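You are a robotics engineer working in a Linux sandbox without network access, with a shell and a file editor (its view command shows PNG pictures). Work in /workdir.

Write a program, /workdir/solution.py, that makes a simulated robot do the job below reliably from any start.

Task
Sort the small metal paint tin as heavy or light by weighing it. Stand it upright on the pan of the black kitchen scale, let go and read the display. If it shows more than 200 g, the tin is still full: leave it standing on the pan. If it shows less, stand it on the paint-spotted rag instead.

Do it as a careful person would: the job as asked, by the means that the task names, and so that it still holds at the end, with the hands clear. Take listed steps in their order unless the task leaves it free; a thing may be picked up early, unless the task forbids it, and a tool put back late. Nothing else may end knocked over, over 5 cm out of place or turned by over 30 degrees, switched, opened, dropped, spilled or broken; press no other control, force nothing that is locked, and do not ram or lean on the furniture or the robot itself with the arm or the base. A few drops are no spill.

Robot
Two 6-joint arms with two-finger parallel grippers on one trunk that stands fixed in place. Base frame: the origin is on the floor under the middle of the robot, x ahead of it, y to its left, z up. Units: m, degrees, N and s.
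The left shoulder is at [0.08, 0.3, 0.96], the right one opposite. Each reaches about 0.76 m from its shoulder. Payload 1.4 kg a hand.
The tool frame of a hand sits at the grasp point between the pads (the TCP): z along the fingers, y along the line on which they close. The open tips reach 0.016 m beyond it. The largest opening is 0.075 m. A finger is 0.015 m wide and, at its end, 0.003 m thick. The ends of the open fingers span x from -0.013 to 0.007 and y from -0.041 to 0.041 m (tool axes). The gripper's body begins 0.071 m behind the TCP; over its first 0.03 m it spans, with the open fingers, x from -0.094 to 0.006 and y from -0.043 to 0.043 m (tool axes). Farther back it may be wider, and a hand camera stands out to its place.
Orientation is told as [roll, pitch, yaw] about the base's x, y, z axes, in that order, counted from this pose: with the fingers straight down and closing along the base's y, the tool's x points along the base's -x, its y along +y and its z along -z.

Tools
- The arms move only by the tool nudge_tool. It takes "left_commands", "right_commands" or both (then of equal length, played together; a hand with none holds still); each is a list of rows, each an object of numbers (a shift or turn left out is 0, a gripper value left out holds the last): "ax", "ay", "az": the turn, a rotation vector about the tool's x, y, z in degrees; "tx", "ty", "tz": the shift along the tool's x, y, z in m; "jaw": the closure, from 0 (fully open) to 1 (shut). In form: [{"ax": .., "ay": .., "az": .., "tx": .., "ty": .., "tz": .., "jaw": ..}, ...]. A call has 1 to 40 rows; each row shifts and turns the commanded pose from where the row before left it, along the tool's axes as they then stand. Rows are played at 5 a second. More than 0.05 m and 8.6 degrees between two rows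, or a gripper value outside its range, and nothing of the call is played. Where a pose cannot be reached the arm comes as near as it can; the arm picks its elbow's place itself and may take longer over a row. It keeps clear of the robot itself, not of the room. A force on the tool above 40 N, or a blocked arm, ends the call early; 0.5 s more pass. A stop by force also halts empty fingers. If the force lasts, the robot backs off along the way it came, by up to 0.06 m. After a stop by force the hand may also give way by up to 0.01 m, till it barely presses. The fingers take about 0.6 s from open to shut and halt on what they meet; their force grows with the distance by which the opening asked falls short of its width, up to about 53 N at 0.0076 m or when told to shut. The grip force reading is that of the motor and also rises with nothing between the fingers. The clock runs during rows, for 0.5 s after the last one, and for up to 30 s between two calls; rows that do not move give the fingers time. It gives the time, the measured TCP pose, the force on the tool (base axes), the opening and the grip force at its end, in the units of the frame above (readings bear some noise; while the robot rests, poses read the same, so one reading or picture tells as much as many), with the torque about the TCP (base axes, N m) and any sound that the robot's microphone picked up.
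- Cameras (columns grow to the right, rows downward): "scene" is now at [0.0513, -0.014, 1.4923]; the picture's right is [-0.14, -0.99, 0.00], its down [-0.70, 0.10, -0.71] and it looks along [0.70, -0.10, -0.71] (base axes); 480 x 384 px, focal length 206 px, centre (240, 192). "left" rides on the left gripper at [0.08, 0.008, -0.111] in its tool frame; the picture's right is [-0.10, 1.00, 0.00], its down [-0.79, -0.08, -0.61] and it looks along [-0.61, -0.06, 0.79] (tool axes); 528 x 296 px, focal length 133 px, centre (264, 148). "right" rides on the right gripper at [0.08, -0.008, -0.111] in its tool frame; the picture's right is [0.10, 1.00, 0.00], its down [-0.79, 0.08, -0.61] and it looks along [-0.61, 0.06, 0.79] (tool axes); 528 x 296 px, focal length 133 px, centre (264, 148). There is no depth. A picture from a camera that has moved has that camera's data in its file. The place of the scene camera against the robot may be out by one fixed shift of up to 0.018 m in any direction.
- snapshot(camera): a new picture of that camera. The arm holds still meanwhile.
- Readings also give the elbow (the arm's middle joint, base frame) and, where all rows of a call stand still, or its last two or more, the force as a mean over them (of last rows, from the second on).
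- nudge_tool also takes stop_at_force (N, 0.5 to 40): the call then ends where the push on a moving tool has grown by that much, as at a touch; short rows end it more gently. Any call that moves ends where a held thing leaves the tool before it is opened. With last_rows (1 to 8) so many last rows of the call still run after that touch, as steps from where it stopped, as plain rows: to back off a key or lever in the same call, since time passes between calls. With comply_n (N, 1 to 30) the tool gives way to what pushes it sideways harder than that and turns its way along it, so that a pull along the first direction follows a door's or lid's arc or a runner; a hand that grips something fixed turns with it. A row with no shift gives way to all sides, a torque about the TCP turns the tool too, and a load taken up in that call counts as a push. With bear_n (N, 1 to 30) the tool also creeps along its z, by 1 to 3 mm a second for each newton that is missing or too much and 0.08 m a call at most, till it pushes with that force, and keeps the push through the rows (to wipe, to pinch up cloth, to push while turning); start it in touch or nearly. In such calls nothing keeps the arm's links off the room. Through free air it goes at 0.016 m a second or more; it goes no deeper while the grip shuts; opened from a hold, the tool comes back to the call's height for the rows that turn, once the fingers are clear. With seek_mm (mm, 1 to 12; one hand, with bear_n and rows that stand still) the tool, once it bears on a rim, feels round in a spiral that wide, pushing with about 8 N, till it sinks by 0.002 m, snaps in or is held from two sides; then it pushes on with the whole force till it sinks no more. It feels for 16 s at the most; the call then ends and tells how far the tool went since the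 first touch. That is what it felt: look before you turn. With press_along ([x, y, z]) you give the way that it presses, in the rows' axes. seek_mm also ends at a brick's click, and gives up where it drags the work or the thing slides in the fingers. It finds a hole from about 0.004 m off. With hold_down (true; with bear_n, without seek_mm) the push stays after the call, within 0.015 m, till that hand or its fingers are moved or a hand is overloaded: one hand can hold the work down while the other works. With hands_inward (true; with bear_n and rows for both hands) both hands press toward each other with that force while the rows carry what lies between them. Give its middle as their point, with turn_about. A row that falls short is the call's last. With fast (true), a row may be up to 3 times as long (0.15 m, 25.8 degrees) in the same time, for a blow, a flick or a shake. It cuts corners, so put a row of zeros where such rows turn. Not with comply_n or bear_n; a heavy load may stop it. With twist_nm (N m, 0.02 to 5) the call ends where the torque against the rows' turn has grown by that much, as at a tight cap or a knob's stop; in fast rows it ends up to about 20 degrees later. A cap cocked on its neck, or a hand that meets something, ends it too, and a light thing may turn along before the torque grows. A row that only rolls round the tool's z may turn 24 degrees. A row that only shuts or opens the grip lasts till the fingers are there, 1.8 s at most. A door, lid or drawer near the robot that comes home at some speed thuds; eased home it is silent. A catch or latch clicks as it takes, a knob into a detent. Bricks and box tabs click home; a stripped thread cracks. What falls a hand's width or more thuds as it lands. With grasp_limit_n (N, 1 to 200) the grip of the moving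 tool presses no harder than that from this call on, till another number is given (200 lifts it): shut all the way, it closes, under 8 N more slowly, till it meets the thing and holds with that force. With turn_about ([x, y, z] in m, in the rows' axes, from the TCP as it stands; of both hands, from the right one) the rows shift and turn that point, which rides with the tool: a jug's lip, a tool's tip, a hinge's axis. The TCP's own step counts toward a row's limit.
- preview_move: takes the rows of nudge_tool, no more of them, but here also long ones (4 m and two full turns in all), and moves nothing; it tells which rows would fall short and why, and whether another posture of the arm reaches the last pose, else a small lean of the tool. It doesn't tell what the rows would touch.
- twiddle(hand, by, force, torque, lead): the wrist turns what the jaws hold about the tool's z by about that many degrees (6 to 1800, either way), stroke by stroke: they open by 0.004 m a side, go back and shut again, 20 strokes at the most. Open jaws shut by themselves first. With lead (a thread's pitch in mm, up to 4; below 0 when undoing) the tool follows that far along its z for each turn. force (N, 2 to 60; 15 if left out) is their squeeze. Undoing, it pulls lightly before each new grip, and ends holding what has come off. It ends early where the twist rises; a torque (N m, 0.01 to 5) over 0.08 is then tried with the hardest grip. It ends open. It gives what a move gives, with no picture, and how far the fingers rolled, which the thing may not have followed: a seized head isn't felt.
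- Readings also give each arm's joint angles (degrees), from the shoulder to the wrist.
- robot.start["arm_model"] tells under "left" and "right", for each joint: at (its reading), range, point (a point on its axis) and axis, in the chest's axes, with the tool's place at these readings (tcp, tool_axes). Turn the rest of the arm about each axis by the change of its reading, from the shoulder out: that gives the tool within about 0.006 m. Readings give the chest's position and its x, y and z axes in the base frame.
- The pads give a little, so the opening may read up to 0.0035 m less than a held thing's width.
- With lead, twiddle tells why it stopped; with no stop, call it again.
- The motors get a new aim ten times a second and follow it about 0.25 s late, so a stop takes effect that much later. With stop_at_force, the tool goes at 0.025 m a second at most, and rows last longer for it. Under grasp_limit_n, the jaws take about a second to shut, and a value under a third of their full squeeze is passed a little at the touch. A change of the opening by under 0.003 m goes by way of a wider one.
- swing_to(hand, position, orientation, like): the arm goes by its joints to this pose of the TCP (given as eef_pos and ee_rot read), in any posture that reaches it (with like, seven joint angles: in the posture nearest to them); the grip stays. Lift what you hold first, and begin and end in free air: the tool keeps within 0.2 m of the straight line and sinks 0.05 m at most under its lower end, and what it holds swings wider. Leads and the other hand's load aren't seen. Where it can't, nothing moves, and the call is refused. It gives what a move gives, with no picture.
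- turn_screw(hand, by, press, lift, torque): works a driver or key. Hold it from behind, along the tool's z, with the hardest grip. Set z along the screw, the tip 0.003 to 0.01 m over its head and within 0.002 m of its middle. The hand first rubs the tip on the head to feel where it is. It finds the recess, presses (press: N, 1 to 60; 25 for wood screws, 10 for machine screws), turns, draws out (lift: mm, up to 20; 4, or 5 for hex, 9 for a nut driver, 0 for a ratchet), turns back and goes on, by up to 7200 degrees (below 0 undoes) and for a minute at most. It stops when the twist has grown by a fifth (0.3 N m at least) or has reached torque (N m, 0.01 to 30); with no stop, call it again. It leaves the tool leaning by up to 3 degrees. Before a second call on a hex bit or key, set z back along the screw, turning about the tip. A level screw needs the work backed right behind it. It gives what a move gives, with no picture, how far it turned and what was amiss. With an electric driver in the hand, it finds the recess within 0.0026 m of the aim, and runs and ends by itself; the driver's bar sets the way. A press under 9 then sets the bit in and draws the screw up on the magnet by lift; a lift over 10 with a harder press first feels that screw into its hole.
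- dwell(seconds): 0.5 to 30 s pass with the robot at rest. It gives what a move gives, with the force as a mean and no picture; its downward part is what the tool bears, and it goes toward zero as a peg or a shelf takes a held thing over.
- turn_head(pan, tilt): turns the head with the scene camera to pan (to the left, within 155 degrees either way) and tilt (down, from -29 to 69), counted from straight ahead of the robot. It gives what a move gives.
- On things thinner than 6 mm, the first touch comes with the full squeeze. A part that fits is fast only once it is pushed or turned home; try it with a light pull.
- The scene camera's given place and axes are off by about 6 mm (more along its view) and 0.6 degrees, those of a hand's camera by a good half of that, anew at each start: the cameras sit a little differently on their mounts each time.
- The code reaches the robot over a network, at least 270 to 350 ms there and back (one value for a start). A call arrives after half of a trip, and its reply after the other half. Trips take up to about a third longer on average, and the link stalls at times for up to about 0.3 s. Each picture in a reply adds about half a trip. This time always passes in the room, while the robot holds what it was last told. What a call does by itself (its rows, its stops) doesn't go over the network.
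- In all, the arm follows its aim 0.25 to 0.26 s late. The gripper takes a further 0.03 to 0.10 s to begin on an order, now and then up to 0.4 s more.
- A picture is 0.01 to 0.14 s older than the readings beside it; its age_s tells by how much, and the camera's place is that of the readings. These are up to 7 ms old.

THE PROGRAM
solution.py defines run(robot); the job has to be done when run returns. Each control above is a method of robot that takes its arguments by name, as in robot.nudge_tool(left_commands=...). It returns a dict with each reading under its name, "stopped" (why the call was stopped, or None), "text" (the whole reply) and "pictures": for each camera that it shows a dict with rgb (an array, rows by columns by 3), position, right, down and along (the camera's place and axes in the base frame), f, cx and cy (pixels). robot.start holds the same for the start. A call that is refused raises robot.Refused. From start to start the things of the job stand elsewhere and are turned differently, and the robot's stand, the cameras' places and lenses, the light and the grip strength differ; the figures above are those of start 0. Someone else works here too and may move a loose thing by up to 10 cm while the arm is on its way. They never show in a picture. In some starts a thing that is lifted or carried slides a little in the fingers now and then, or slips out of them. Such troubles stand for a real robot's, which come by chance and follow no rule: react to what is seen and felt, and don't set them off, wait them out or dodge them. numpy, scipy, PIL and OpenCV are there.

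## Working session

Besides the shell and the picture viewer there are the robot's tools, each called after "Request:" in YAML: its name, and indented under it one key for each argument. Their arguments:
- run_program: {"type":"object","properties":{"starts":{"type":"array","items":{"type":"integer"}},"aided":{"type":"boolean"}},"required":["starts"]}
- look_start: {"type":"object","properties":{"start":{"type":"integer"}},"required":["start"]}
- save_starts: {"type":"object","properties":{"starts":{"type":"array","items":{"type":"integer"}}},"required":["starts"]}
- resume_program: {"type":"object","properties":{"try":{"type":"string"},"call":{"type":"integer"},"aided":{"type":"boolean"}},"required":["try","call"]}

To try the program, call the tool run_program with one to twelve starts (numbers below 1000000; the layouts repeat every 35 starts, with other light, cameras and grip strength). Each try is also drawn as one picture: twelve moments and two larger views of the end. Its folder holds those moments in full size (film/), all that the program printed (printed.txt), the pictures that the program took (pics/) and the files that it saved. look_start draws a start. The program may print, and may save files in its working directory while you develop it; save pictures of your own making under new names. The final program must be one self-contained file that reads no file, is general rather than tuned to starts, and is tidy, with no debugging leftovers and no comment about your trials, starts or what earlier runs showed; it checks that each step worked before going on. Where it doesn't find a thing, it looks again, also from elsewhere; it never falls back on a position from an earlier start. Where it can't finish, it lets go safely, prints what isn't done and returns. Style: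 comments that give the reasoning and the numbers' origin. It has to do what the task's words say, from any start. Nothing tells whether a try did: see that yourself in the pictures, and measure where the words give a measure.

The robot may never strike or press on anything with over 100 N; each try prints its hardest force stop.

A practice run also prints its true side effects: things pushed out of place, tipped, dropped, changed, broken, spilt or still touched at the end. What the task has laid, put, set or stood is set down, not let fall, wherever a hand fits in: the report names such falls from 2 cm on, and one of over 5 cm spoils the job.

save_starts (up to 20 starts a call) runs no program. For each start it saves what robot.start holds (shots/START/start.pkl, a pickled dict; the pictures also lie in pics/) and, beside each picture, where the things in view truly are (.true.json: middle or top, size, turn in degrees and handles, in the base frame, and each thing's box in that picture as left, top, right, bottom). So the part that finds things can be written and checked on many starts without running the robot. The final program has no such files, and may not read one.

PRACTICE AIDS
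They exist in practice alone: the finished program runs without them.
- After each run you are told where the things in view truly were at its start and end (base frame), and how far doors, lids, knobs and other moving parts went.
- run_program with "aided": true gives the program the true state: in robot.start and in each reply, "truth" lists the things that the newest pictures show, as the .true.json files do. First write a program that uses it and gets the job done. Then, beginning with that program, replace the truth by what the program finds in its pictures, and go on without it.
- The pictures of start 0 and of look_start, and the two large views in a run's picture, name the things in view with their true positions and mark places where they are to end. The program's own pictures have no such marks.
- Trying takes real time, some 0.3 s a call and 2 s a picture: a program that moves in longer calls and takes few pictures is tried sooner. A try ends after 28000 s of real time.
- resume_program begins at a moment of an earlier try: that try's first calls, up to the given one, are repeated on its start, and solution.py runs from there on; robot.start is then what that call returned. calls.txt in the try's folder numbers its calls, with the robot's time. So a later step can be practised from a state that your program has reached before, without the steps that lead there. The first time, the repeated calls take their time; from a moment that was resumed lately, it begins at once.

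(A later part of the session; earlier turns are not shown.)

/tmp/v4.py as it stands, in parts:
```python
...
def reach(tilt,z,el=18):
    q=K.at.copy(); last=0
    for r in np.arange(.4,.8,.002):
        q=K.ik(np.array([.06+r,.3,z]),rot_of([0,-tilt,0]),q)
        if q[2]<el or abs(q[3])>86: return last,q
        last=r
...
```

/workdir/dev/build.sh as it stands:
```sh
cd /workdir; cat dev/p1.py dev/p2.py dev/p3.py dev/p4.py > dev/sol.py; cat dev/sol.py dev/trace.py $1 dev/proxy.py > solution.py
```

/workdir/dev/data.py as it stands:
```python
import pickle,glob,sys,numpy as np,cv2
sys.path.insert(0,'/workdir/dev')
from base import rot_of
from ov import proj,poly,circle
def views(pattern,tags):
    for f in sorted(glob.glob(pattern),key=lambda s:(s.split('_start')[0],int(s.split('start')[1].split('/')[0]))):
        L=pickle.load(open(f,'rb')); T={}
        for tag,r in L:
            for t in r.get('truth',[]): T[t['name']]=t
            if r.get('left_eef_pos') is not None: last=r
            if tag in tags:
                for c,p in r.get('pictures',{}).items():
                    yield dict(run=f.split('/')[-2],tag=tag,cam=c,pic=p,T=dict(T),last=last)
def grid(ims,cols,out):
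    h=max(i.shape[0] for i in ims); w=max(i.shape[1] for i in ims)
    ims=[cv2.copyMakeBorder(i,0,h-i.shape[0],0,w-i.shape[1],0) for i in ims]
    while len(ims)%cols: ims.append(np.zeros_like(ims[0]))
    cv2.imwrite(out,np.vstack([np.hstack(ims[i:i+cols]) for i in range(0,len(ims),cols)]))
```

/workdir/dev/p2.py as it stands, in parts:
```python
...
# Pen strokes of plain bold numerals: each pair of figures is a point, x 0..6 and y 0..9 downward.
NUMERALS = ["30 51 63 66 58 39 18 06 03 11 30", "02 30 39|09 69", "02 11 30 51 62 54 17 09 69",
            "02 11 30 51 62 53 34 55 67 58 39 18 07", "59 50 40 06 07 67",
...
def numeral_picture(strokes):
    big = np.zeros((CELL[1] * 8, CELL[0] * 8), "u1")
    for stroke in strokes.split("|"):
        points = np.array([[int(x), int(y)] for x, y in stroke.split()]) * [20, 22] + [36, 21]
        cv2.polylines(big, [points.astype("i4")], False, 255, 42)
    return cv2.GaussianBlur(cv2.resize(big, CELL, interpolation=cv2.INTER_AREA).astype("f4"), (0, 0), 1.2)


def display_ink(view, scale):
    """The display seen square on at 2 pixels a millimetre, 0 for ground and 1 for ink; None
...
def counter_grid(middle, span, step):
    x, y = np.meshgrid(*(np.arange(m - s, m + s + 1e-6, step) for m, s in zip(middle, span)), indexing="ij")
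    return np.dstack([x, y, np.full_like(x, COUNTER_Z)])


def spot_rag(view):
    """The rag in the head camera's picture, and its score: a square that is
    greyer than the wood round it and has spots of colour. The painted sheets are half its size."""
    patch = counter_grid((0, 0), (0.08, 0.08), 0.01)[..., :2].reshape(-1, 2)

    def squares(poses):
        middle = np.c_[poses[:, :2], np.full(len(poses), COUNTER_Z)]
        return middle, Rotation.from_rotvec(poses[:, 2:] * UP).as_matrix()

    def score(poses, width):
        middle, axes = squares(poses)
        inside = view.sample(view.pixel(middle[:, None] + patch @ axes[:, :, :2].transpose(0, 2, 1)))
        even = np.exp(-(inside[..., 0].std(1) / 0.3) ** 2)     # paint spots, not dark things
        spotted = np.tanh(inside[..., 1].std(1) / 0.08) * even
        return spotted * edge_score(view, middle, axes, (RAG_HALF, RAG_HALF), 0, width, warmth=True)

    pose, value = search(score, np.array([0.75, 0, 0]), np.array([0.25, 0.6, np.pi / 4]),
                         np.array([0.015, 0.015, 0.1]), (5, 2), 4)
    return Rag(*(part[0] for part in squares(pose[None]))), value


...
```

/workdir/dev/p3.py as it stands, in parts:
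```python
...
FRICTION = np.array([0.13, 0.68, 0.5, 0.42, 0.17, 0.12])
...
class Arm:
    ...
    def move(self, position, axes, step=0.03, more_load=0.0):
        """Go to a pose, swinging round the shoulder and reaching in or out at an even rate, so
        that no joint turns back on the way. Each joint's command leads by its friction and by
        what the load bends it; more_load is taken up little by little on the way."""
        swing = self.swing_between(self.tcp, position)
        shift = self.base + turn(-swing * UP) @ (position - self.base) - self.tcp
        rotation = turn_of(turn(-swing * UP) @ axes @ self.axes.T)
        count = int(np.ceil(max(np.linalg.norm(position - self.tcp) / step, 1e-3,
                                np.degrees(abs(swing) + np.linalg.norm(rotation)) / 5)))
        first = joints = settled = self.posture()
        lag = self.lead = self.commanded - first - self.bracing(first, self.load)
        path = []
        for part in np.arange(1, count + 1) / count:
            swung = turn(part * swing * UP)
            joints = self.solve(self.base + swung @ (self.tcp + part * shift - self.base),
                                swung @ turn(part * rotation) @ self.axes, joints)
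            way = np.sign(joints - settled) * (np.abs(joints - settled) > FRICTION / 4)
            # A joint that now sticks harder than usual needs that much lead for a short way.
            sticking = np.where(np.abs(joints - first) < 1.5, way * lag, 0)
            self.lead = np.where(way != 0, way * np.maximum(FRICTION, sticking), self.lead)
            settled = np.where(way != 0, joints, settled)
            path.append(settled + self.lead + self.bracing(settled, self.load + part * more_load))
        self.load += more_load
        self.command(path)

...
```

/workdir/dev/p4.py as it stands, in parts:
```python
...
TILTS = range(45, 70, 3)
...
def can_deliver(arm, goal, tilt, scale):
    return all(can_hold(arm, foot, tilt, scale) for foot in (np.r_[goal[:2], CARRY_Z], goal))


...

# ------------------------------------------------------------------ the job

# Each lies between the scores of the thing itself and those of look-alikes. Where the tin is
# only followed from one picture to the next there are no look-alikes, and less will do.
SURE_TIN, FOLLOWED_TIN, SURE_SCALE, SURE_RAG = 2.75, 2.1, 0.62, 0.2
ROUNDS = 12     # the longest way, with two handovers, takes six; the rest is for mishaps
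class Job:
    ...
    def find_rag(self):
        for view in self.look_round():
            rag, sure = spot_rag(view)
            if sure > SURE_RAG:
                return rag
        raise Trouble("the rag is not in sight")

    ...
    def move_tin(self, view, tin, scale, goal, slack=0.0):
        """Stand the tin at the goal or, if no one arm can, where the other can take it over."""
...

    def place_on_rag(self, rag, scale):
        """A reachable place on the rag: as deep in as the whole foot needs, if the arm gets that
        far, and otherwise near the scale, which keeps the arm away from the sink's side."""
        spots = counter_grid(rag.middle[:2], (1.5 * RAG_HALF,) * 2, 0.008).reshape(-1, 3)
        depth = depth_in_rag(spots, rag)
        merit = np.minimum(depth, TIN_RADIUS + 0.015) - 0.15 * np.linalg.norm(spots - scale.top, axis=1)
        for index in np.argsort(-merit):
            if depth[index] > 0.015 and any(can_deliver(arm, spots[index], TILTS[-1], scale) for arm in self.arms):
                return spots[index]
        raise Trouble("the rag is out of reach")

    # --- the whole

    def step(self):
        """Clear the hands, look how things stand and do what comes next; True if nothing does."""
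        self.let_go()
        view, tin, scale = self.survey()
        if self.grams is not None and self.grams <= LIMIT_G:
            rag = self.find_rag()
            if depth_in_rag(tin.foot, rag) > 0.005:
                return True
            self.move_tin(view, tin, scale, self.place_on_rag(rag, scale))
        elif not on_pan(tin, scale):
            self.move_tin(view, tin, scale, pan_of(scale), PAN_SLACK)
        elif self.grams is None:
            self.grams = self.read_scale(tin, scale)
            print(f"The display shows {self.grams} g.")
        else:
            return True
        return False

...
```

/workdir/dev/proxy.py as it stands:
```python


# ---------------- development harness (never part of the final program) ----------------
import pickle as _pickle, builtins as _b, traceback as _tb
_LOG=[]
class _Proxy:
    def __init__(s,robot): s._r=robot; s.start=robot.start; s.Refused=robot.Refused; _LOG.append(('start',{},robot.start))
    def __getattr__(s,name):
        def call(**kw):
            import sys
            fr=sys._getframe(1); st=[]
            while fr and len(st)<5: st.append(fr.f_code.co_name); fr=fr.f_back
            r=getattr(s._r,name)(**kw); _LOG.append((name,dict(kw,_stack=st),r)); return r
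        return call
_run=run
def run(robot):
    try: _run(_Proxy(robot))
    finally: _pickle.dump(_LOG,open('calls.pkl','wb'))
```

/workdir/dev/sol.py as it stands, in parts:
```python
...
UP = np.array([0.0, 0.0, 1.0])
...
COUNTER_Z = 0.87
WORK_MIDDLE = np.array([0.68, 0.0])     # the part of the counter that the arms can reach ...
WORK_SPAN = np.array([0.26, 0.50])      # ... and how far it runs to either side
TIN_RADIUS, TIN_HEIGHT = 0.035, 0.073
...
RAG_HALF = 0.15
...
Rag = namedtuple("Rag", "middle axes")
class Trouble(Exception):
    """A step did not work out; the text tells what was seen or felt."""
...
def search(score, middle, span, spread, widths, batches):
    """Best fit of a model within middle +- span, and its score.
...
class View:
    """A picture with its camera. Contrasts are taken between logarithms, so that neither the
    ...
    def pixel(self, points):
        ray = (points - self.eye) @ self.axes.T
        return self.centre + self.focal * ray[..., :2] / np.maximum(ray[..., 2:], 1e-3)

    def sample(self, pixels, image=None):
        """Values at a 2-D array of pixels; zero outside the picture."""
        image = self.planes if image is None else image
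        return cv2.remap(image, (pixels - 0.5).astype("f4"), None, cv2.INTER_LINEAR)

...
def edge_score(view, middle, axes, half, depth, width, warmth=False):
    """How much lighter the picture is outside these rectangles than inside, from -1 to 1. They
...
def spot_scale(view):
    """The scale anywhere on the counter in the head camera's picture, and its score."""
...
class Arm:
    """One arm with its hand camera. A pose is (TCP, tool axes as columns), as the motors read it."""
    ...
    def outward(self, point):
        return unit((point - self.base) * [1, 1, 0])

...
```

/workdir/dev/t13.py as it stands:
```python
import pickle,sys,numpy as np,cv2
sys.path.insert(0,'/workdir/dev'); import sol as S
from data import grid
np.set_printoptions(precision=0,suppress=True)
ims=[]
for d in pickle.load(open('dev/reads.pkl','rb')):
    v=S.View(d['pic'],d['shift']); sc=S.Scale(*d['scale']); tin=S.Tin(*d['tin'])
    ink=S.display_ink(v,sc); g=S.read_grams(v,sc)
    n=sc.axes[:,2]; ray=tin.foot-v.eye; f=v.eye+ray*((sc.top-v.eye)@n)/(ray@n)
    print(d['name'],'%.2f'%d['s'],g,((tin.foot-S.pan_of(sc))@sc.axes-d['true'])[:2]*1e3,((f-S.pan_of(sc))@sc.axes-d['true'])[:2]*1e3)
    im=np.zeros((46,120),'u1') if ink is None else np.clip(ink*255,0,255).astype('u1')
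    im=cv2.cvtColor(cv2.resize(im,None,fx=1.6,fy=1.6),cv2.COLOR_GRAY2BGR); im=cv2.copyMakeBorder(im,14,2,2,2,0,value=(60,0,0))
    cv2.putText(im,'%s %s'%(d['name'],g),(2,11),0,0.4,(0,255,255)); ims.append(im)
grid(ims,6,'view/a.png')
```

View /workdir/view/a.png

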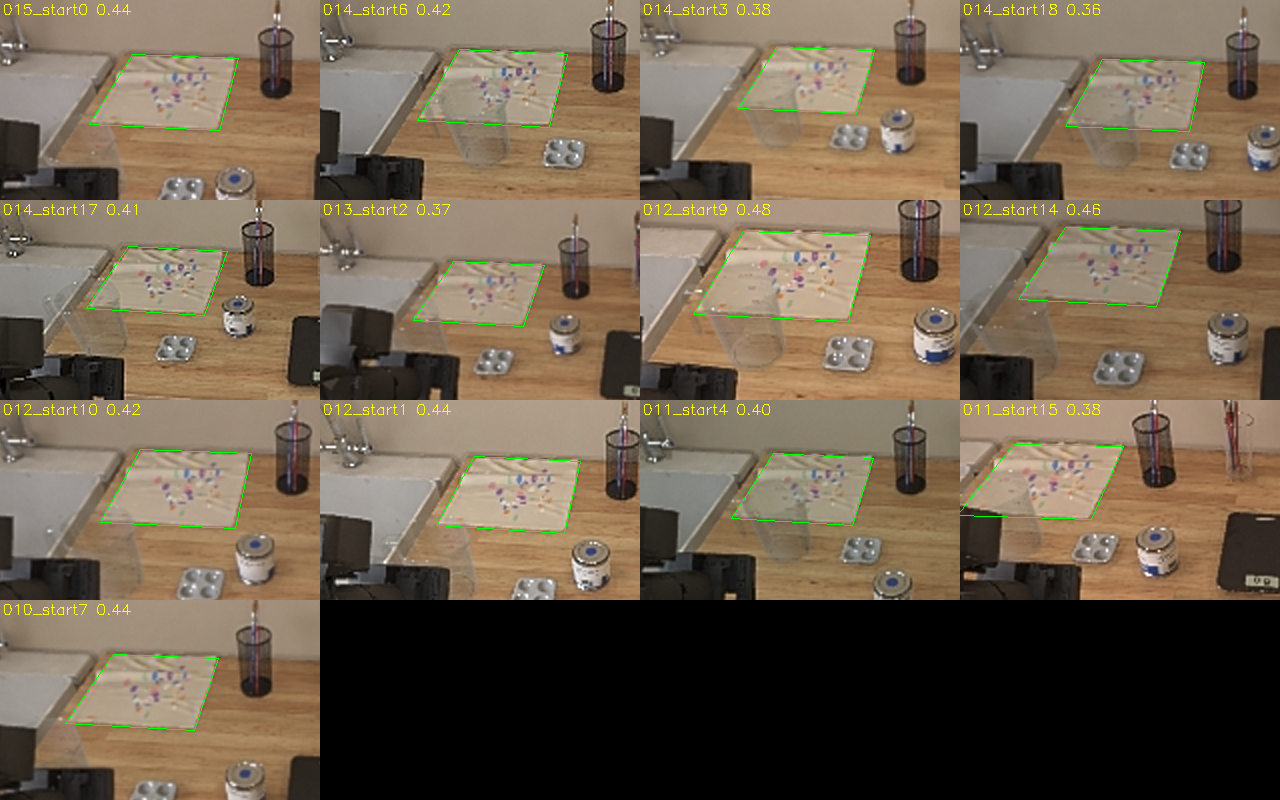

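```bash
cd /workdir && python - <<'E'
p='/workdir/dev/p2.py'; s=open(p).read()
a=s.index('NUMERALS = ['); b=s.index('CELL = ')
s=s[:a]+'''NUMERALS = ["20 40 51 63 66 58 49 29 18 06 03 11 20", "01 30 39|09 69", "01 20 40 61 62 54 17 09 69",
            "01 10 50 61 53 34 55 66 68 39 08 07", "59 50 40 06 07 67", "50 00 04 23 54 66 58 39 08",
            "51 40 10 01 03 07 18 39 58 66 54 33 14 05", "00 60 61 35 29",
            "34 13 01 10 50 61 53 34 05 08 39 68 65 34", "08 29 49 58 66 62 51 30 01 04 15 45 64"]
'''+s[b:]
s=s.replace("* [20, 22] + [36, 21]","* 22 + [30, 21]").replace("False, 255, 42)","False, 255, 40)").replace("(0, 0), 1.2)\n\n\ndef display_ink","(0, 0), 1.4)\n\n\ndef display_ink")
open(p,'w').write(s)
p='/workdir/dev/p3.py'; s=open(p).read()
s=s.replace('''            # A joint that now sticks harder than usual needs that much lead for a short way.
            sticking = np.where(np.abs(joints - first) < 1.5, way * lag, 0)
            self.lead = np.where(way != 0, way * np.maximum(FRICTION, sticking), self.lead)
''','''            # A joint that now sticks harder than usual needs that much lead for a short way; but
            # 0.7 degrees more at the most, or the push on an obstacle would grow and grow.
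            sticking = np.where(np.abs(joints - first) < 1.5, way * lag, 0)
            self.lead = np.where(way != 0, way * np.clip(sticking, FRICTION, FRICTION + 0.7), self.lead)
''')
open(p,'w').write(s)
E
sh dev/build.sh; python dev/t15.py | tr '\n' ';'; python dev/t13.py | cut -d' ' -f3 | tr '\n' ' '; cat > dev/t18.py <<'E'
import pickle,sys,glob,numpy as np,cv2
sys.path.insert(0,'/workdir/dev'); import sol as S
from data import grid
ims=[]
for r in ['015_start0','014_start6','014_start3','014_start18','014_start17','012_start9','011_start4','011_start15']:
    L=pickle.load(open(f'runs/{r}/calls.pkl','rb')); v=S.View(L[4][2]['pictures']['scene'])
    g=S.counter_grid(S.WORK_MIDDLE,S.WORK_SPAN,0.005); seen=v.sample(v.pixel(g)); d=seen-np.median(seen,axis=(0,1))
    wood=(np.abs(d)<[0.5,0.22,0.01]).all(2)
    rgb=v.sample(v.pixel(g),v.rgb)[...,::-1].astype('u1')
    w=cv2.cvtColor(np.clip(128+d[...,1]*300,0,255).astype('u1'),cv2.COLOR_GRAY2BGR)
    m=cv2.cvtColor(wood.astype('u1')*255,cv2.COLOR_GRAY2BGR)
    ims.append(np.hstack([x[::-1,::-1] for x in (rgb,w,m)]))
grid(ims,2,'view/a.png')
E
python dev/t18.py
```

```text
0 [None, None, None, None];0 [0, 0, 0, 0];144 [144, 144, 144, 144];522 [522, 522, 522, 522];697 [697, 697, 697, 697];932 [932, 932, 932, 932];946 [946, 946, 946, 946];1239 [1239, 1239, 1239, 1239];1424 [1424, 1424, 1424, 1424];1911 [1911, 1911, 1911, 1911];2210 [2210, 2210, 2210, 2210];2522 [2522, 2522, 2522, 2522];2798 [2798, 2798, 2798, 2798];314 314 314 314 314 314 314 314 314 314 314 314 314 314 314 314 None 314 314 314 314 314 314 314 314 314 314 314 
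```

View /workdir/view/a.png

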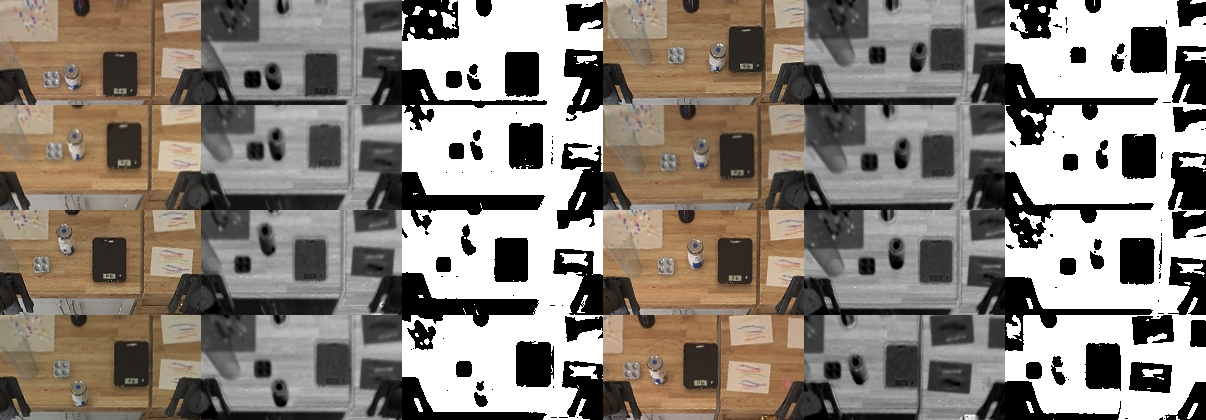

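```bash
cd /workdir && cat > dev/t18.py <<'E'
import pickle,sys,glob,numpy as np,cv2
sys.path.insert(0,'/workdir/dev'); import sol as S
from data import grid
ims=[]
for r in ['015_start0','014_start6','014_start3','014_start18','014_start17','012_start9','011_start4','011_start15','012_start1','012_start14']:
    L=pickle.load(open(f'runs/{r}/calls.pkl','rb')); v=S.View(L[4][2]['pictures']['scene'])
    g=S.counter_grid(S.WORK_MIDDLE,S.WORK_SPAN,0.005); seen=v.sample(v.pixel(g))
    rgb=v.sample(v.pixel(g),v.rgb)[...,::-1].astype('u1')
    ms=[]
    for th in (0.12,0.17):
        wood=(seen[...,1]>np.percentile(seen[...,1],75)-th)
        ms.append(cv2.cvtColor(wood.astype('u1')*255,cv2.COLOR_GRAY2BGR))
    ims.append(np.hstack([x[::-1,::-1] for x in [rgb]+ms]))
grid(ims,2,'view/a.png')
E
python dev/t18.py
```

```text
(no output)
```

View /workdir/view/a.png

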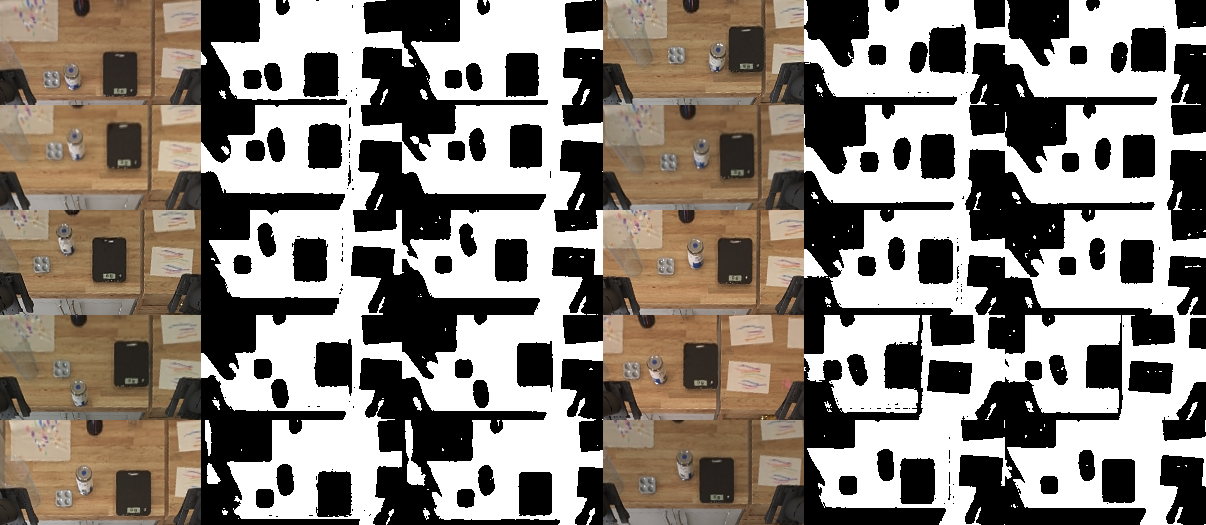

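```bash
cd /workdir && python - <<'E'
p='/workdir/dev/p2.py'; s=open(p).read()
a=s.index('def spot_rag(view):')
s=s[:a]+'''def clutter(view):
    """The counter as a 5 mm grid, and where something covers it: all things here, even the clear
    jug, are greyer than the wood, which fills well over a quarter of the grid. The nearest 8 cm
    are left out, where wooden drawers or the floor could pass for the counter."""
    grid = counter_grid(WORK_MIDDLE, WORK_SPAN - [0.08, 0], 0.005)
    warmth = view.sample(view.pixel(grid))[..., 1]
    return grid, warmth < np.percentile(warmth, 75) - 0.14


def bare_spots(view):
    """Places with nothing but wood for 5.5 cm around: the tin's radius and 2 cm of doubt."""
    grid, covered = clutter(view)
    room = 0.005 * cv2.distanceTransform(np.pad(~covered, 1).astype("u1"), cv2.DIST_L2, 5)[1:-1, 1:-1]
    return grid[::3, ::3][room[::3, ::3] > 0.055]


def spot_rag(view):
    """The rag in the head camera's picture, and its score: a pale square that is greyer than
    the wood round it and has spots of colour. The painted sheets are half its size."""
    patch = counter_grid((0, 0), (0.12, 0.12), 0.015)[..., :2].reshape(-1, 2)
    grid, covered = clutter(view)
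    wood = np.median(view.sample(view.pixel(grid))[~covered], axis=0)

    def squares(poses):
        middle = np.c_[poses[:, :2], np.full(len(poses), COUNTER_Z)]
        return middle, Rotation.from_rotvec(poses[:, 2:] * UP).as_matrix()

    def score(poses, width):
        middle, axes = squares(poses)
        inside = view.sample(view.pixel(middle[:, None] + patch @ axes[:, :, :2].transpose(0, 2, 1)))
        pale = ((inside[..., 0] > wood[0] - 0.1) & (inside[..., 1] < wood[1] - 0.1)).mean(1)
        spotted = np.tanh(inside[..., 1].std(1) / 0.05)
        return pale ** 2 * spotted * edge_score(view, middle, axes, (RAG_HALF, RAG_HALF), 0, width, True)

    pose, value = search(score, np.array([0.75, 0, 0]), np.array([0.25, 0.6, np.pi / 4]),
                         np.array([0.015, 0.015, 0.1]), (5, 2), 4)
    return Rag(*(part[0] for part in squares(pose[None]))), value


def depth_in_rag(points, rag):
    """How far points lie inside the rag's edge; below zero outside it."""
    return RAG_HALF - np.abs((points - rag.middle) @ rag.axes)[..., :2].max(-1)


def obstacles(view, rag):
    """Covered places beside the rag. Patches under 100 square centimetres are low things like
    the palette, which the hand passes over."""
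    grid, covered = clutter(view)
    _, patch, figures, _ = cv2.connectedComponentsWithStats(covered.astype("u1"))
    large = figures[patch, cv2.CC_STAT_AREA] * 0.005 ** 2 > 0.01
    return grid[covered & large & (depth_in_rag(grid, rag) < -0.025)]
'''
open(p,'w').write(s)
p='/workdir/dev/p4.py'; s=open(p).read()
a=s.index('    def place_on_rag('); b=s.index('    # --- the whole')
s=s[:a]+s[b:]
s=s.replace('''

# ------------------------------------------------------------------ the job
''','''

def place_on_rag(arms, rag, scale, view):
    """The place deepest in the rag that an arm reaches with 6 cm of room on either side of its
    hand. The rag may lie so far back that only a strip at its edge is within reach."""
    spots = counter_grid(rag.middle[:2], (1.5 * RAG_HALF, 1.5 * RAG_HALF), 0.006).reshape(-1, 3)
    depth, blocked = depth_in_rag(spots, rag), obstacles(view, rag)
    # Of places about equally deep, the one nearer to the scale is taken.
    merit = np.minimum(depth, TIN_RADIUS + 0.015) - 0.1 * np.linalg.norm(spots - scale.top, axis=1)
    for spot in spots[[index for index in np.argsort(-merit) if depth[index] > 0.012]]:
        for arm in arms:
            hand = spot - np.linspace(0, 0.2, 9)[:, None, None] * arm.outward(spot)
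            if (can_deliver(arm, spot, TILTS[-1], scale)
                    and (np.linalg.norm(blocked - hand, axis=2) > 0.06).all()):
                return spot
    raise Trouble("no place on the rag is within reach")


# ------------------------------------------------------------------ the job
''')
s=s.replace('''                return rag
        raise Trouble("the rag is not in sight")''','''                return view, rag
        raise Trouble("the rag is not in sight")''')
s=s.replace('''            rag = self.find_rag()
            if depth_in_rag(tin.foot, rag) > 0.005:
                return True
            self.move_tin(view, tin, scale, self.place_on_rag(rag, scale))''','''            view, rag = self.find_rag()
            if depth_in_rag(tin.foot, rag) > 0.005:
                return True
            self.move_tin(view, tin, scale, place_on_rag(self.arms, rag, scale, view))''')
open(p,'w').write(s)
E
sh dev/build.sh; python dev/t17.py; cat > dev/t19.py <<'E'
import pickle,sys,glob,time,numpy as np
sys.path.insert(0,'/workdir/dev'); import sol as S
np.set_printoptions(precision=3,suppress=True)
for r in ['015_start0','014_start6','014_start3','014_start18','014_start17','012_start9','011_start4','011_start15','012_start1','012_start14','012_start10','010_start7']:
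    L=pickle.load(open(f'runs/{r}/calls.pkl','rb')); v=S.View(L[4][2]['pictures']['scene'])
    class Rb: start=L[0][2]
    arms=[S.Arm(Rb,s) for s in('right','left')]; sc,_=S.spot_scale(v); rag,s=S.spot_rag(v); t=time.time()
    try: g=S.place_on_rag(arms,rag,sc,v); g=(g,S.depth_in_rag(g,rag).round(3))
    except S.Trouble as e: g=e
    print(r,rag.middle,g,'%.1fs'%(time.time()-t))
E
python dev/t19.py
```

```text
[(0.53, 0.12), (0.52, 0.21), (0.48, 0.15), (0.45, 0.14), (0.5, 0.11), (0.45, 0.15), (0.56, 0.12), (0.55, 0.12), (0.5, 0.12), (0.53, 0.25), (0.5, 0.11), (0.46, 0.1), (0.54, 0.13)]
015_start0 [0.879 0.36  0.87 ] (array([0.768, 0.267, 0.87 ]), np.float64(0.037)) 0.1s
014_start6 [0.894 0.331 0.87 ] no place on the rag is within reach 0.6s
014_start3 [0.941 0.388 0.87 ] no place on the rag is within reach 0.5s
014_start18 [0.883 0.346 0.87 ] (array([0.76 , 0.217, 0.87 ]), np.float64(0.022)) 0.4s
014_start17 [0.936 0.406 0.87 ] no place on the rag is within reach 0.5s
012_start9 [0.891 0.356 0.87 ] (array([0.762, 0.227, 0.87 ]), np.float64(0.019)) 0.4s
011_start4 [0.902 0.381 0.87 ] (array([0.767, 0.246, 0.87 ]), np.float64(0.014)) 0.4s
011_start15 [0.894 0.552 0.87 ] no place on the rag is within reach 0.5s
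012_start1 [0.879 0.299 0.87 ] (array([0.762, 0.206, 0.87 ]), np.float64(0.032)) 0.3s
012_start14 [0.949 0.402 0.87 ] no place on the rag is within reach 0.6s
012_start10 [0.886 0.319 0.87 ] (array([0.763, 0.208, 0.87 ]), np.float64(0.026)) 0.3s
010_start7 [0.882 0.412 0.87 ] (array([0.765, 0.295, 0.87 ]), np.float64(0.031)) 0.2s
```

```bash
cd /workdir && sed -i 's/SURE_RAG = 2.75, 2.1, 0.62, 0.2$/SURE_RAG = 2.75, 2.1, 0.62, 0.33/' dev/p4.py && grep -n "SURE_RAG =" dev/p4.py && printf '\nLIMIT_G=330\n' > dev/x3.py && sh dev/build.sh dev/x3.py
```

```text
85:SURE_TIN, FOLLOWED_TIN, SURE_SCALE, SURE_RAG = 2.75, 2.1, 0.62, 0.33
```

Request:
run_program:
  starts: [0,9,14]
  aided: true

```text
start 0: the program ran to its end; ended at 144 s after 82 calls; force stops 0; side effects: none; picture: runs/016_start0/film.png
truly, at the start (base frame, m): small enamel tin middle [0.535, 0.139, 0.905], turned -119.0 degrees; kitchen scale pan top [0.584, -0.09, 0.888], turned -90.0 degrees; paint palette middle [0.546, 0.25, 0.875], turned 0.0 degrees; kitchen scale tare button middle [0.48, -0.145, 0.889], slid to -0.0 (shut 0.0, open 0.002); measuring jug middle [0.546, 0.43, 0.942], turned 90.0 degrees; lid middle [0.535, 0.139, 0.943], turned -119.0 degrees; painted sheet middle [0.63, -0.41, 0.87], its own corners [[0.696, -0.52, 0.87], [0.711, -0.31, 0.871], [0.564, -0.3, 0.87], [0.549, -0.51, 0.87]], 100% lying open; kitchen scale middle [0.566, -0.09, 0.879], turned -90.0 degrees; left cupboard door middle [0.509, 0.349, 0.491], turned to 0.0 degrees (shut 0.0, open 108.0); top drawer middle [0.694, -0.57, 0.744], slid to 0.0 (shut 0.0, open 0.445)
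truly, at the end (base frame, m): small enamel tin middle [0.587, -0.087, 0.923], turned -140.0 degrees; kitchen scale pan top [0.584, -0.09, 0.888], turned -90.0 degrees; measuring jug middle [0.546, 0.43, 0.942], turned 90.0 degrees; kitchen scale tare button middle [0.48, -0.145, 0.889], slid to -0.0 (shut 0.0, open 0.002); paint palette middle [0.546, 0.25, 0.875], turned 0.0 degrees; lid middle [0.587, -0.087, 0.961], turned -140.0 degrees; kitchen scale middle [0.566, -0.09, 0.879], turned -90.0 degrees; painted sheet middle [0.63, -0.41, 0.87], its own corners [[0.696, -0.52, 0.87], [0.711, -0.31, 0.871], [0.564, -0.3, 0.87], [0.549, -0.51, 0.87]], 100% lying open
truly, parts that move: kitchen scale tare button slides from 0 (shut) to 2 (open) mm: -0 at the start, -0 to -0 on the way, -0 at the end; left cupboard door turns from 0 (shut) to 108 (open) degrees: 0 at the start, 0 to 0 on the way, 0 at the end; top drawer slides from 0 (shut) to 445 (open) mm: 0 at the start, 0 to 0 on the way, 0 at the end
The display shows 314 g.
Looking again: the way is longer than it looked
Looking again: no place on the rag is within reach
Looking again: no place on the rag is within reach
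Looking again: no place on the rag is within reach
Looking again: no place on the rag is within reach
Looking again: no place on the rag is within reach
Looking again: no place on the rag is within reach
Looking again: no place on the rag is within reach
Looking again: no place on the rag is within reach
Looking again: no place on the rag is within reach
Not done: the tin weighs 314 g but is not seen standing where it belongs.

start 9: the program ran to its end; ended at 257 s after 150 calls; force stops 0; side effects: none; picture: runs/016_start9/film.png
truly, at the start (base frame, m): small enamel tin middle [0.679, 0.052, 0.905], turned -43.0 degrees; kitchen scale pan top [0.688, -0.139, 0.888], turned -90.0 degrees; kitchen scale tare button middle [0.584, -0.194, 0.889], slid to -0.0 (shut 0.0, open 0.002); painted sheet middle [0.63, -0.41, 0.87], its own corners [[0.696, -0.52, 0.87], [0.711, -0.31, 0.871], [0.564, -0.3, 0.87], [0.549, -0.51, 0.87]], 100% lying open; measuring jug middle [0.65, 0.381, 0.942], turned 90.0 degrees; paint palette middle [0.65, 0.201, 0.875], turned 0.0 degrees; kitchen scale middle [0.67, -0.139, 0.879], turned -90.0 degrees; lid middle [0.679, 0.052, 0.943], turned -43.0 degrees; left cupboard door middle [0.509, 0.349, 0.491], turned to 0.0 degrees (shut 0.0, open 108.0); top drawer middle [0.694, -0.57, 0.744], slid to 0.0 (shut 0.0, open 0.445)
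truly, at the end (base frame, m): small enamel tin middle [0.767, 0.246, 0.907], turned -27.0 degrees; kitchen scale pan top [0.688, -0.139, 0.888], turned -90.0 degrees; measuring jug middle [0.635, 0.389, 0.942], turned 72.0 degrees; painted sheet middle [0.63, -0.41, 0.87], its own corners [[0.696, -0.52, 0.87], [0.711, -0.31, 0.871], [0.564, -0.3, 0.87], [0.549, -0.51, 0.87]], 100% lying open; paint palette middle [0.65, 0.201, 0.875], turned 0.0 degrees; kitchen scale middle [0.67, -0.139, 0.879], turned -90.0 degrees; lid middle [0.767, 0.246, 0.945], turned -27.0 degrees
truly, parts that move: kitchen scale tare button slides from 0 (shut) to 2 (open) mm: -0 at the start, -0 to -0 on the way, -0 at the end; left cupboard door turns from 0 (shut) to 108 (open) degrees: 0 at the start, 0 to 0 on the way, 0 at the end; top drawer slides from 0 (shut) to 445 (open) mm: 0 at the start, 0 to 0 on the way, 0 at the end; right cupboard door turns from 0 (shut) to 108 (open) degrees: 0 at the start, 0 to 0 on the way, 0 at the end
The display shows 314 g.
Done: the tin is light and stands on the rag.

start 14: the program ran to its end; ended at 217 s after 123 calls; force stops 0; side effects: none; picture: runs/016_start14/film.png
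truly, at the start (base frame, m): small enamel tin middle [0.668, 0.06, 0.905], turned 124.0 degrees; kitchen scale pan top [0.639, -0.09, 0.888], turned -90.0 degrees; kitchen scale tare button middle [0.535, -0.145, 0.889], slid to -0.0 (shut 0.0, open 0.002); paint palette middle [0.601, 0.25, 0.875], turned 0.0 degrees; measuring jug middle [0.601, 0.43, 0.942], turned 90.0 degrees; painted sheet middle [0.68, -0.41, 0.87], its own corners [[0.746, -0.52, 0.87], [0.761, -0.31, 0.871], [0.614, -0.3, 0.87], [0.599, -0.51, 0.87]], 100% lying open; kitchen scale middle [0.621, -0.09, 0.879], turned -90.0 degrees; lid middle [0.668, 0.06, 0.943], turned 124.0 degrees; left cupboard door middle [0.559, 0.349, 0.491], turned to 0.0 degrees (shut 0.0, open 108.0)
truly, at the end (base frame, m): small enamel tin middle [0.636, -0.082, 0.923], turned 103.0 degrees; kitchen scale pan top [0.639, -0.09, 0.888], turned -90.0 degrees; kitchen scale tare button middle [0.535, -0.145, 0.889], slid to -0.0 (shut 0.0, open 0.002); measuring jug middle [0.601, 0.43, 0.942], turned 90.0 degrees; paint palette middle [0.601, 0.25, 0.875], turned 0.0 degrees; lid middle [0.636, -0.082, 0.963], turned 106.0 degrees; kitchen scale middle [0.621, -0.09, 0.879], turned -90.0 degrees; painted sheet middle [0.68, -0.41, 0.87], its own corners [[0.746, -0.52, 0.87], [0.761, -0.31, 0.871], [0.614, -0.3, 0.87], [0.599, -0.51, 0.87]], 100% lying open
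truly, parts that move: kitchen scale tare button slides from 0 (shut) to 2 (open) mm: -0 at the start, -0 to -0 on the way, -0 at the end; left cupboard door turns from 0 (shut) to 108 (open) degrees: 0 at the start, 0 to 0 on the way, 0 at the end; right cupboard door turns from 0 (shut) to 108 (open) degrees: 0 at the start, 0 to 0 on the way, 0 at the end
Looking again: the tin doesn't come up high enough to pass over the scale
Looking again: stopped in row 3 (right hand): the held thing left the tool; the commanded pose is now the measured one
The display shows 314 g.
Looking again: no place on the rag is within reach
Looking again: no place on the rag is within reach
Looking again: no place on the rag is within reach
Looking again: no place on the rag is within reach
Looking again: no place on the rag is within reach
Looking again: no place on the rag is within reach
Looking again: no place on the rag is within reach
Looking again: no place on the rag is within reach
Not done: the tin weighs 314 g but is not seen standing where it belongs.
```

```bash
cd /workdir && grep -v 'line_\| scale 0\| scale 1' runs/016_start14/notes.txt | cut -c1-120 | head -60; python - <<'E'
import pickle
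L=pickle.load(open('/workdir/runs/016_start14/calls.pkl','rb')); prev=None
for i,(n,kw,r) in enumerate(L):
    T={t['name']:t for t in r.get('truth') or []}
    if 'lid' in T and 'small enamel tin' in T:
        l,t=T['lid'],T['small enamel tin']; k=(round(l['centre'][2]-t['centre'][2],3),l['yaw']-t['yaw'],l['tilt']-t['tilt'])
        if k!=prev: print(i,n,k,l['size'],l['foot_top_z'],t['foot_top_z']); prev=k
E
```

```text
  4   7.3 HEAD tin 4.46 [ 29.9 150. ] [ 29. 150.]
  7  13.8 appro l [ 132.6  -21.4 -150. ] [ 0.2 -1.1] 5.05  T [668  60 905] 0
  8  13.8 HEAD tin 4.44 [ 29.8 149.8] [ 29. 150.]
 14  25.7 take  l [ -8.2  -0.2 -48.3] [3.3 0.9] 4.58  T [668  60 905] 0
 16  28.5 take  l [ -8.4   0.6 -48.2] [3.4 1.1] 4.51 w 0.0703 N 0.0 T [668  60 906] 0
 16  28.5 TAKEN left 60 [ -6.9 -21.9  -1.2]
 18  32.3 bring l [ -8.6   0.5 -48.3] [3.5 0.8] 4.70 w 0.0703 N 2.9 T [658  65 940] 0
 20  34.8 bring l [ -8.8   0.8 -48.8] [3.6 0.5] 4.70 w 0.0703 N 2.8 T [654  45 947] 0
 22  38.1 bring l [-14.9   1.5 -77.7] [-0.6  0.7] 3.76 w 0.0682 N 1.1 T [645 -23 923] 0
 24  40.4 bring l [-22.3   1.1 -84.8] [6.9 0.3] 2.13 w 0.0682 N -0.9 T [645 -23 923] 0
 26  42.6 bring l [-10.4   1.1 -94.3] [ 2.5 -0.7] 3.94 w 0.0682 N 0.1 T [645 -23 923] 0
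 30  50.5 DOWN 2.0
 35  60.0 HEAD tin 4.19 [ 7.7 65.8] [ 9. 66.]
 38  67.5 appro r [ 115.2  -14.3 -130.7] [ 3.4 -0.6] 4.44  T [648 -24 923] 0
 39  67.5 HEAD tin 2.69 [ 5.4 65.3] [ 9. 66.]
 53  87.1 take  r [ -1.5  -0.2 -51.9] [-1.   1.1] 3.54  T [648 -24 923] 0
 55  89.8 take  r [ -1.7  -0.3 -51.8] [-1.1  0.5] 3.61 w 0.0716 N 0.0 T [648 -24 924] 0
 55  89.8 TAKEN right 54 [ -7.5 -17.8  19.4]
 57  92.8 bring r [ -2.   -0.5 -51.6] [-0.9  0.5] 3.57 w 0.0716 N 3.1 T [636 -30 937] 1
 62 103.6 HEAD tin 4.25 [-7.8 43.6] [-5. 47.]
 65 110.4 appro r [ 130.4    2.6 -142. ] [ 4.2 -0.2] 4.53  T [634 -43 923] 0
 66 110.4 HEAD tin 3.50 [-7.4 45.2] [-5. 47.]
 74 124.2 take  r [ -8.   -1.9 -46.8] [ 4.2 -1.6] 3.55  T [634 -43 923] 0
 76 127.0 take  r [ -7.3   0.1 -45.4] [ 0.7 -1.3] 3.59 w 0.0704 N 0.0 T [633 -42 923] 0
 76 127.0 TAKEN right 48 [ -6.7 -21.3  19.9]
 78 130.1 bring r [ -6.9  -0.4 -43.2] [-3.7  0.2] 3.65 w 0.0704 N 3.8 T [623 -46 942] 1
 80 132.5 bring r [ -5.6   0.  -43.4] [-5.2 -0.4] 3.61 w 0.0704 N 2.8 T [632 -63 949] 1
 82 134.8 bring r [ -6.8  -0.1 -43.3] [-3.9 -0.1] 3.71 w 0.0704 N 3.0 T [627 -65 946] 0
 84 137.4 bring r [ -8.7  -1.6 -44.6] [-5.3  1.8] 3.46 w 0.0699 N 2.5 T [635 -82 940] 1
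 90 147.8 DOWN 2.9
 95 156.8 HEAD tin 4.01 [-3.6  7.3] [-3.  8.]
 98 163.4 appro r [ 127.2    1.  -142.3] [ 4.3 -0.1] 4.36  T [636 -82 923] 0
 99 163.4 HEAD tin 3.29 [-3.8  8.9] [-3.  8.]
101 168.2 read 314
103 171.0 read 314
108 180.8 HEAD tin 4.02 [-3.8  7. ] [-3.  8.]
109 180.8 HEAD rag 0.55 [949.1 402.4]
110 180.8 HEAD tin 4.01 [-3.7  7.2] [-3.  8.]
111 180.8 HEAD rag 0.55 [949.5 402.3]
112 180.8 HEAD tin 4.01 [-3.6  7.2] [-3.  8.]
113 180.8 HEAD rag 0.54 [949.4 402.4]
114 180.8 HEAD tin 4.00 [-3.5  7.1] [-3.  8.]
115 180.8 HEAD rag 0.55 [949.6 402.3]
116 180.8 HEAD tin 4.00 [-3.6  7.1] [-3.  8.]
117 180.8 HEAD rag 0.55 [949.4 402.8]
118 180.8 HEAD tin 4.04 [-3.5  7. ] [-3.  8.]
119 180.8 HEAD rag 0.55 [949.6 402.8]
120 180.8 HEAD tin 4.02 [-3.5  7. ] [-3.  8.]
121 180.8 HEAD rag 0.55 [949.7 402.5]
122 180.8 HEAD tin 4.00 [-3.5  7.2] [-3.  8.]
123 180.8 HEAD rag 0.55 [949.7 402.5]
0 start (0.038, 0.0, 0) [0.071, 0.071, 0.004] [0.942, 0.945] [0.87, 0.941]
15 nudge_tool (0.037, 0.0, 0) [0.071, 0.071, 0.004] [0.942, 0.945] [0.87, 0.941]
17 nudge_tool (0.038, 0.0, 0) [0.071, 0.071, 0.004] [0.976, 0.98] [0.905, 0.976]
21 nudge_tool (0.041, 2.0, 1) [0.071, 0.071, 0.004] [0.962, 0.967] [0.888, 0.959]
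23 nudge_tool (0.077, 2.0, 1) [0.071, 0.071, 0.004] [0.997, 1.002] [0.888, 0.959]
24 snapshot (0.076, 2.0, 1) [0.071, 0.071, 0.004] [0.997, 1.002] [0.888, 0.959]
25 nudge_tool (0.052, 2.0, 3) [0.071, 0.071, 0.004] [0.971, 0.98] [0.888, 0.959]
27 nudge_tool (0.04, 3.0, 3) [0.071, 0.071, 0.004] [0.959, 0.967] [0.888, 0.959]
28 nudge_tool (0.04, 2.0, 1) [0.071, 0.071, 0.004] [0.96, 0.966] [0.888, 0.959]
30 nudge_tool (0.04, 2.0, 0) [0.071, 0.071, 0.004] [0.961, 0.964] [0.888, 0.959]
54 nudge_tool (0.039, 2.0, 0) [0.071, 0.071, 0.004] [0.961, 0.965] [0.888, 0.959]
58 nudge_tool (0.04, 2.0, 0) [0.071, 0.071, 0.004] [0.961, 0.964] [0.888, 0.959]
75 nudge_tool (0.039, 2.0, 0) [0.071, 0.071, 0.004] [0.961, 0.964] [0.888, 0.959]
76 snapshot (0.04, 2.0, 0) [0.071, 0.071, 0.004] [0.961, 0.964] [0.888, 0.959]
77 nudge_tool (0.039, 3.0, 0) [0.071, 0.071, 0.004] [0.978, 0.983] [0.906, 0.977]
83 nudge_tool (0.04, 4.0, 0) [0.071, 0.071, 0.004] [0.977, 0.982] [0.904, 0.977]
84 snapshot (0.039, 4.0, 0) [0.071, 0.071, 0.004] [0.977, 0.982] [0.904, 0.977]
86 nudge_tool (0.039, 3.0, 0) [0.071, 0.071, 0.004] [0.961, 0.966] [0.888, 0.961]
90 nudge_tool (0.04, 3.0, 0) [0.071, 0.071, 0.004] [0.961, 0.964] [0.888, 0.959]
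```

```bash
cd /workdir && grep 'TAKEN\|rag\|appro' runs/016_start0/notes.txt | head -8;  python - <<'E'
import pickle
L=pickle.load(open('/workdir/runs/016_start9/calls.pkl','rb')); prev=None
for i,(n,kw,r) in enumerate(L):
    T={t['name']:t for t in r.get('truth') or []}
    if 'measuring jug' in T:
        k=(T['measuring jug']['centre'],T['measuring jug']['yaw'])
        if k!=prev: print(i,n,kw.get('_stack'),k,r.get('left_eef_pos')); prev=k
E
```

```text
  7  14.6 appro r [ 136.1    3.4 -146.2] [-1.6 -3.1] 4.43  T [535 139 905] 0
 20  33.1 TAKEN right 48 [0.3 9.3 2.5]
 47  76.0 appro r [ 127.     1.3 -151.3] [ 6.1 -4.1] 3.90  T [587 -87 923] 0
 58  92.3 HEAD rag 0.52 [878.9 360.4]
 61 100.9 appro l [ 153.9    7.1 -129.1] [-5.1 -4.7] 5.38  T [587 -87 923] 0
 66 108.7 HEAD rag 0.52 [878.7 359.9]
 68 108.7 HEAD rag 0.52 [878.7 359.8]
 70 108.7 HEAD rag 0.52 [879.  359.9]
0 start None ([0.65, 0.381, 0.942], 90.0) [0.3971, 0.3001, 0.8852]
146 nudge_tool ['play', 'command', 'move', 'park', 'look_round'] ([0.642, 0.385, 0.943], 82.0) [0.7218, 0.25, 0.9527]
147 nudge_tool ['play', 'command', 'move', 'park', 'look_round'] ([0.635, 0.389, 0.942], 72.0) [0.664, 0.2538, 1.0243]
```

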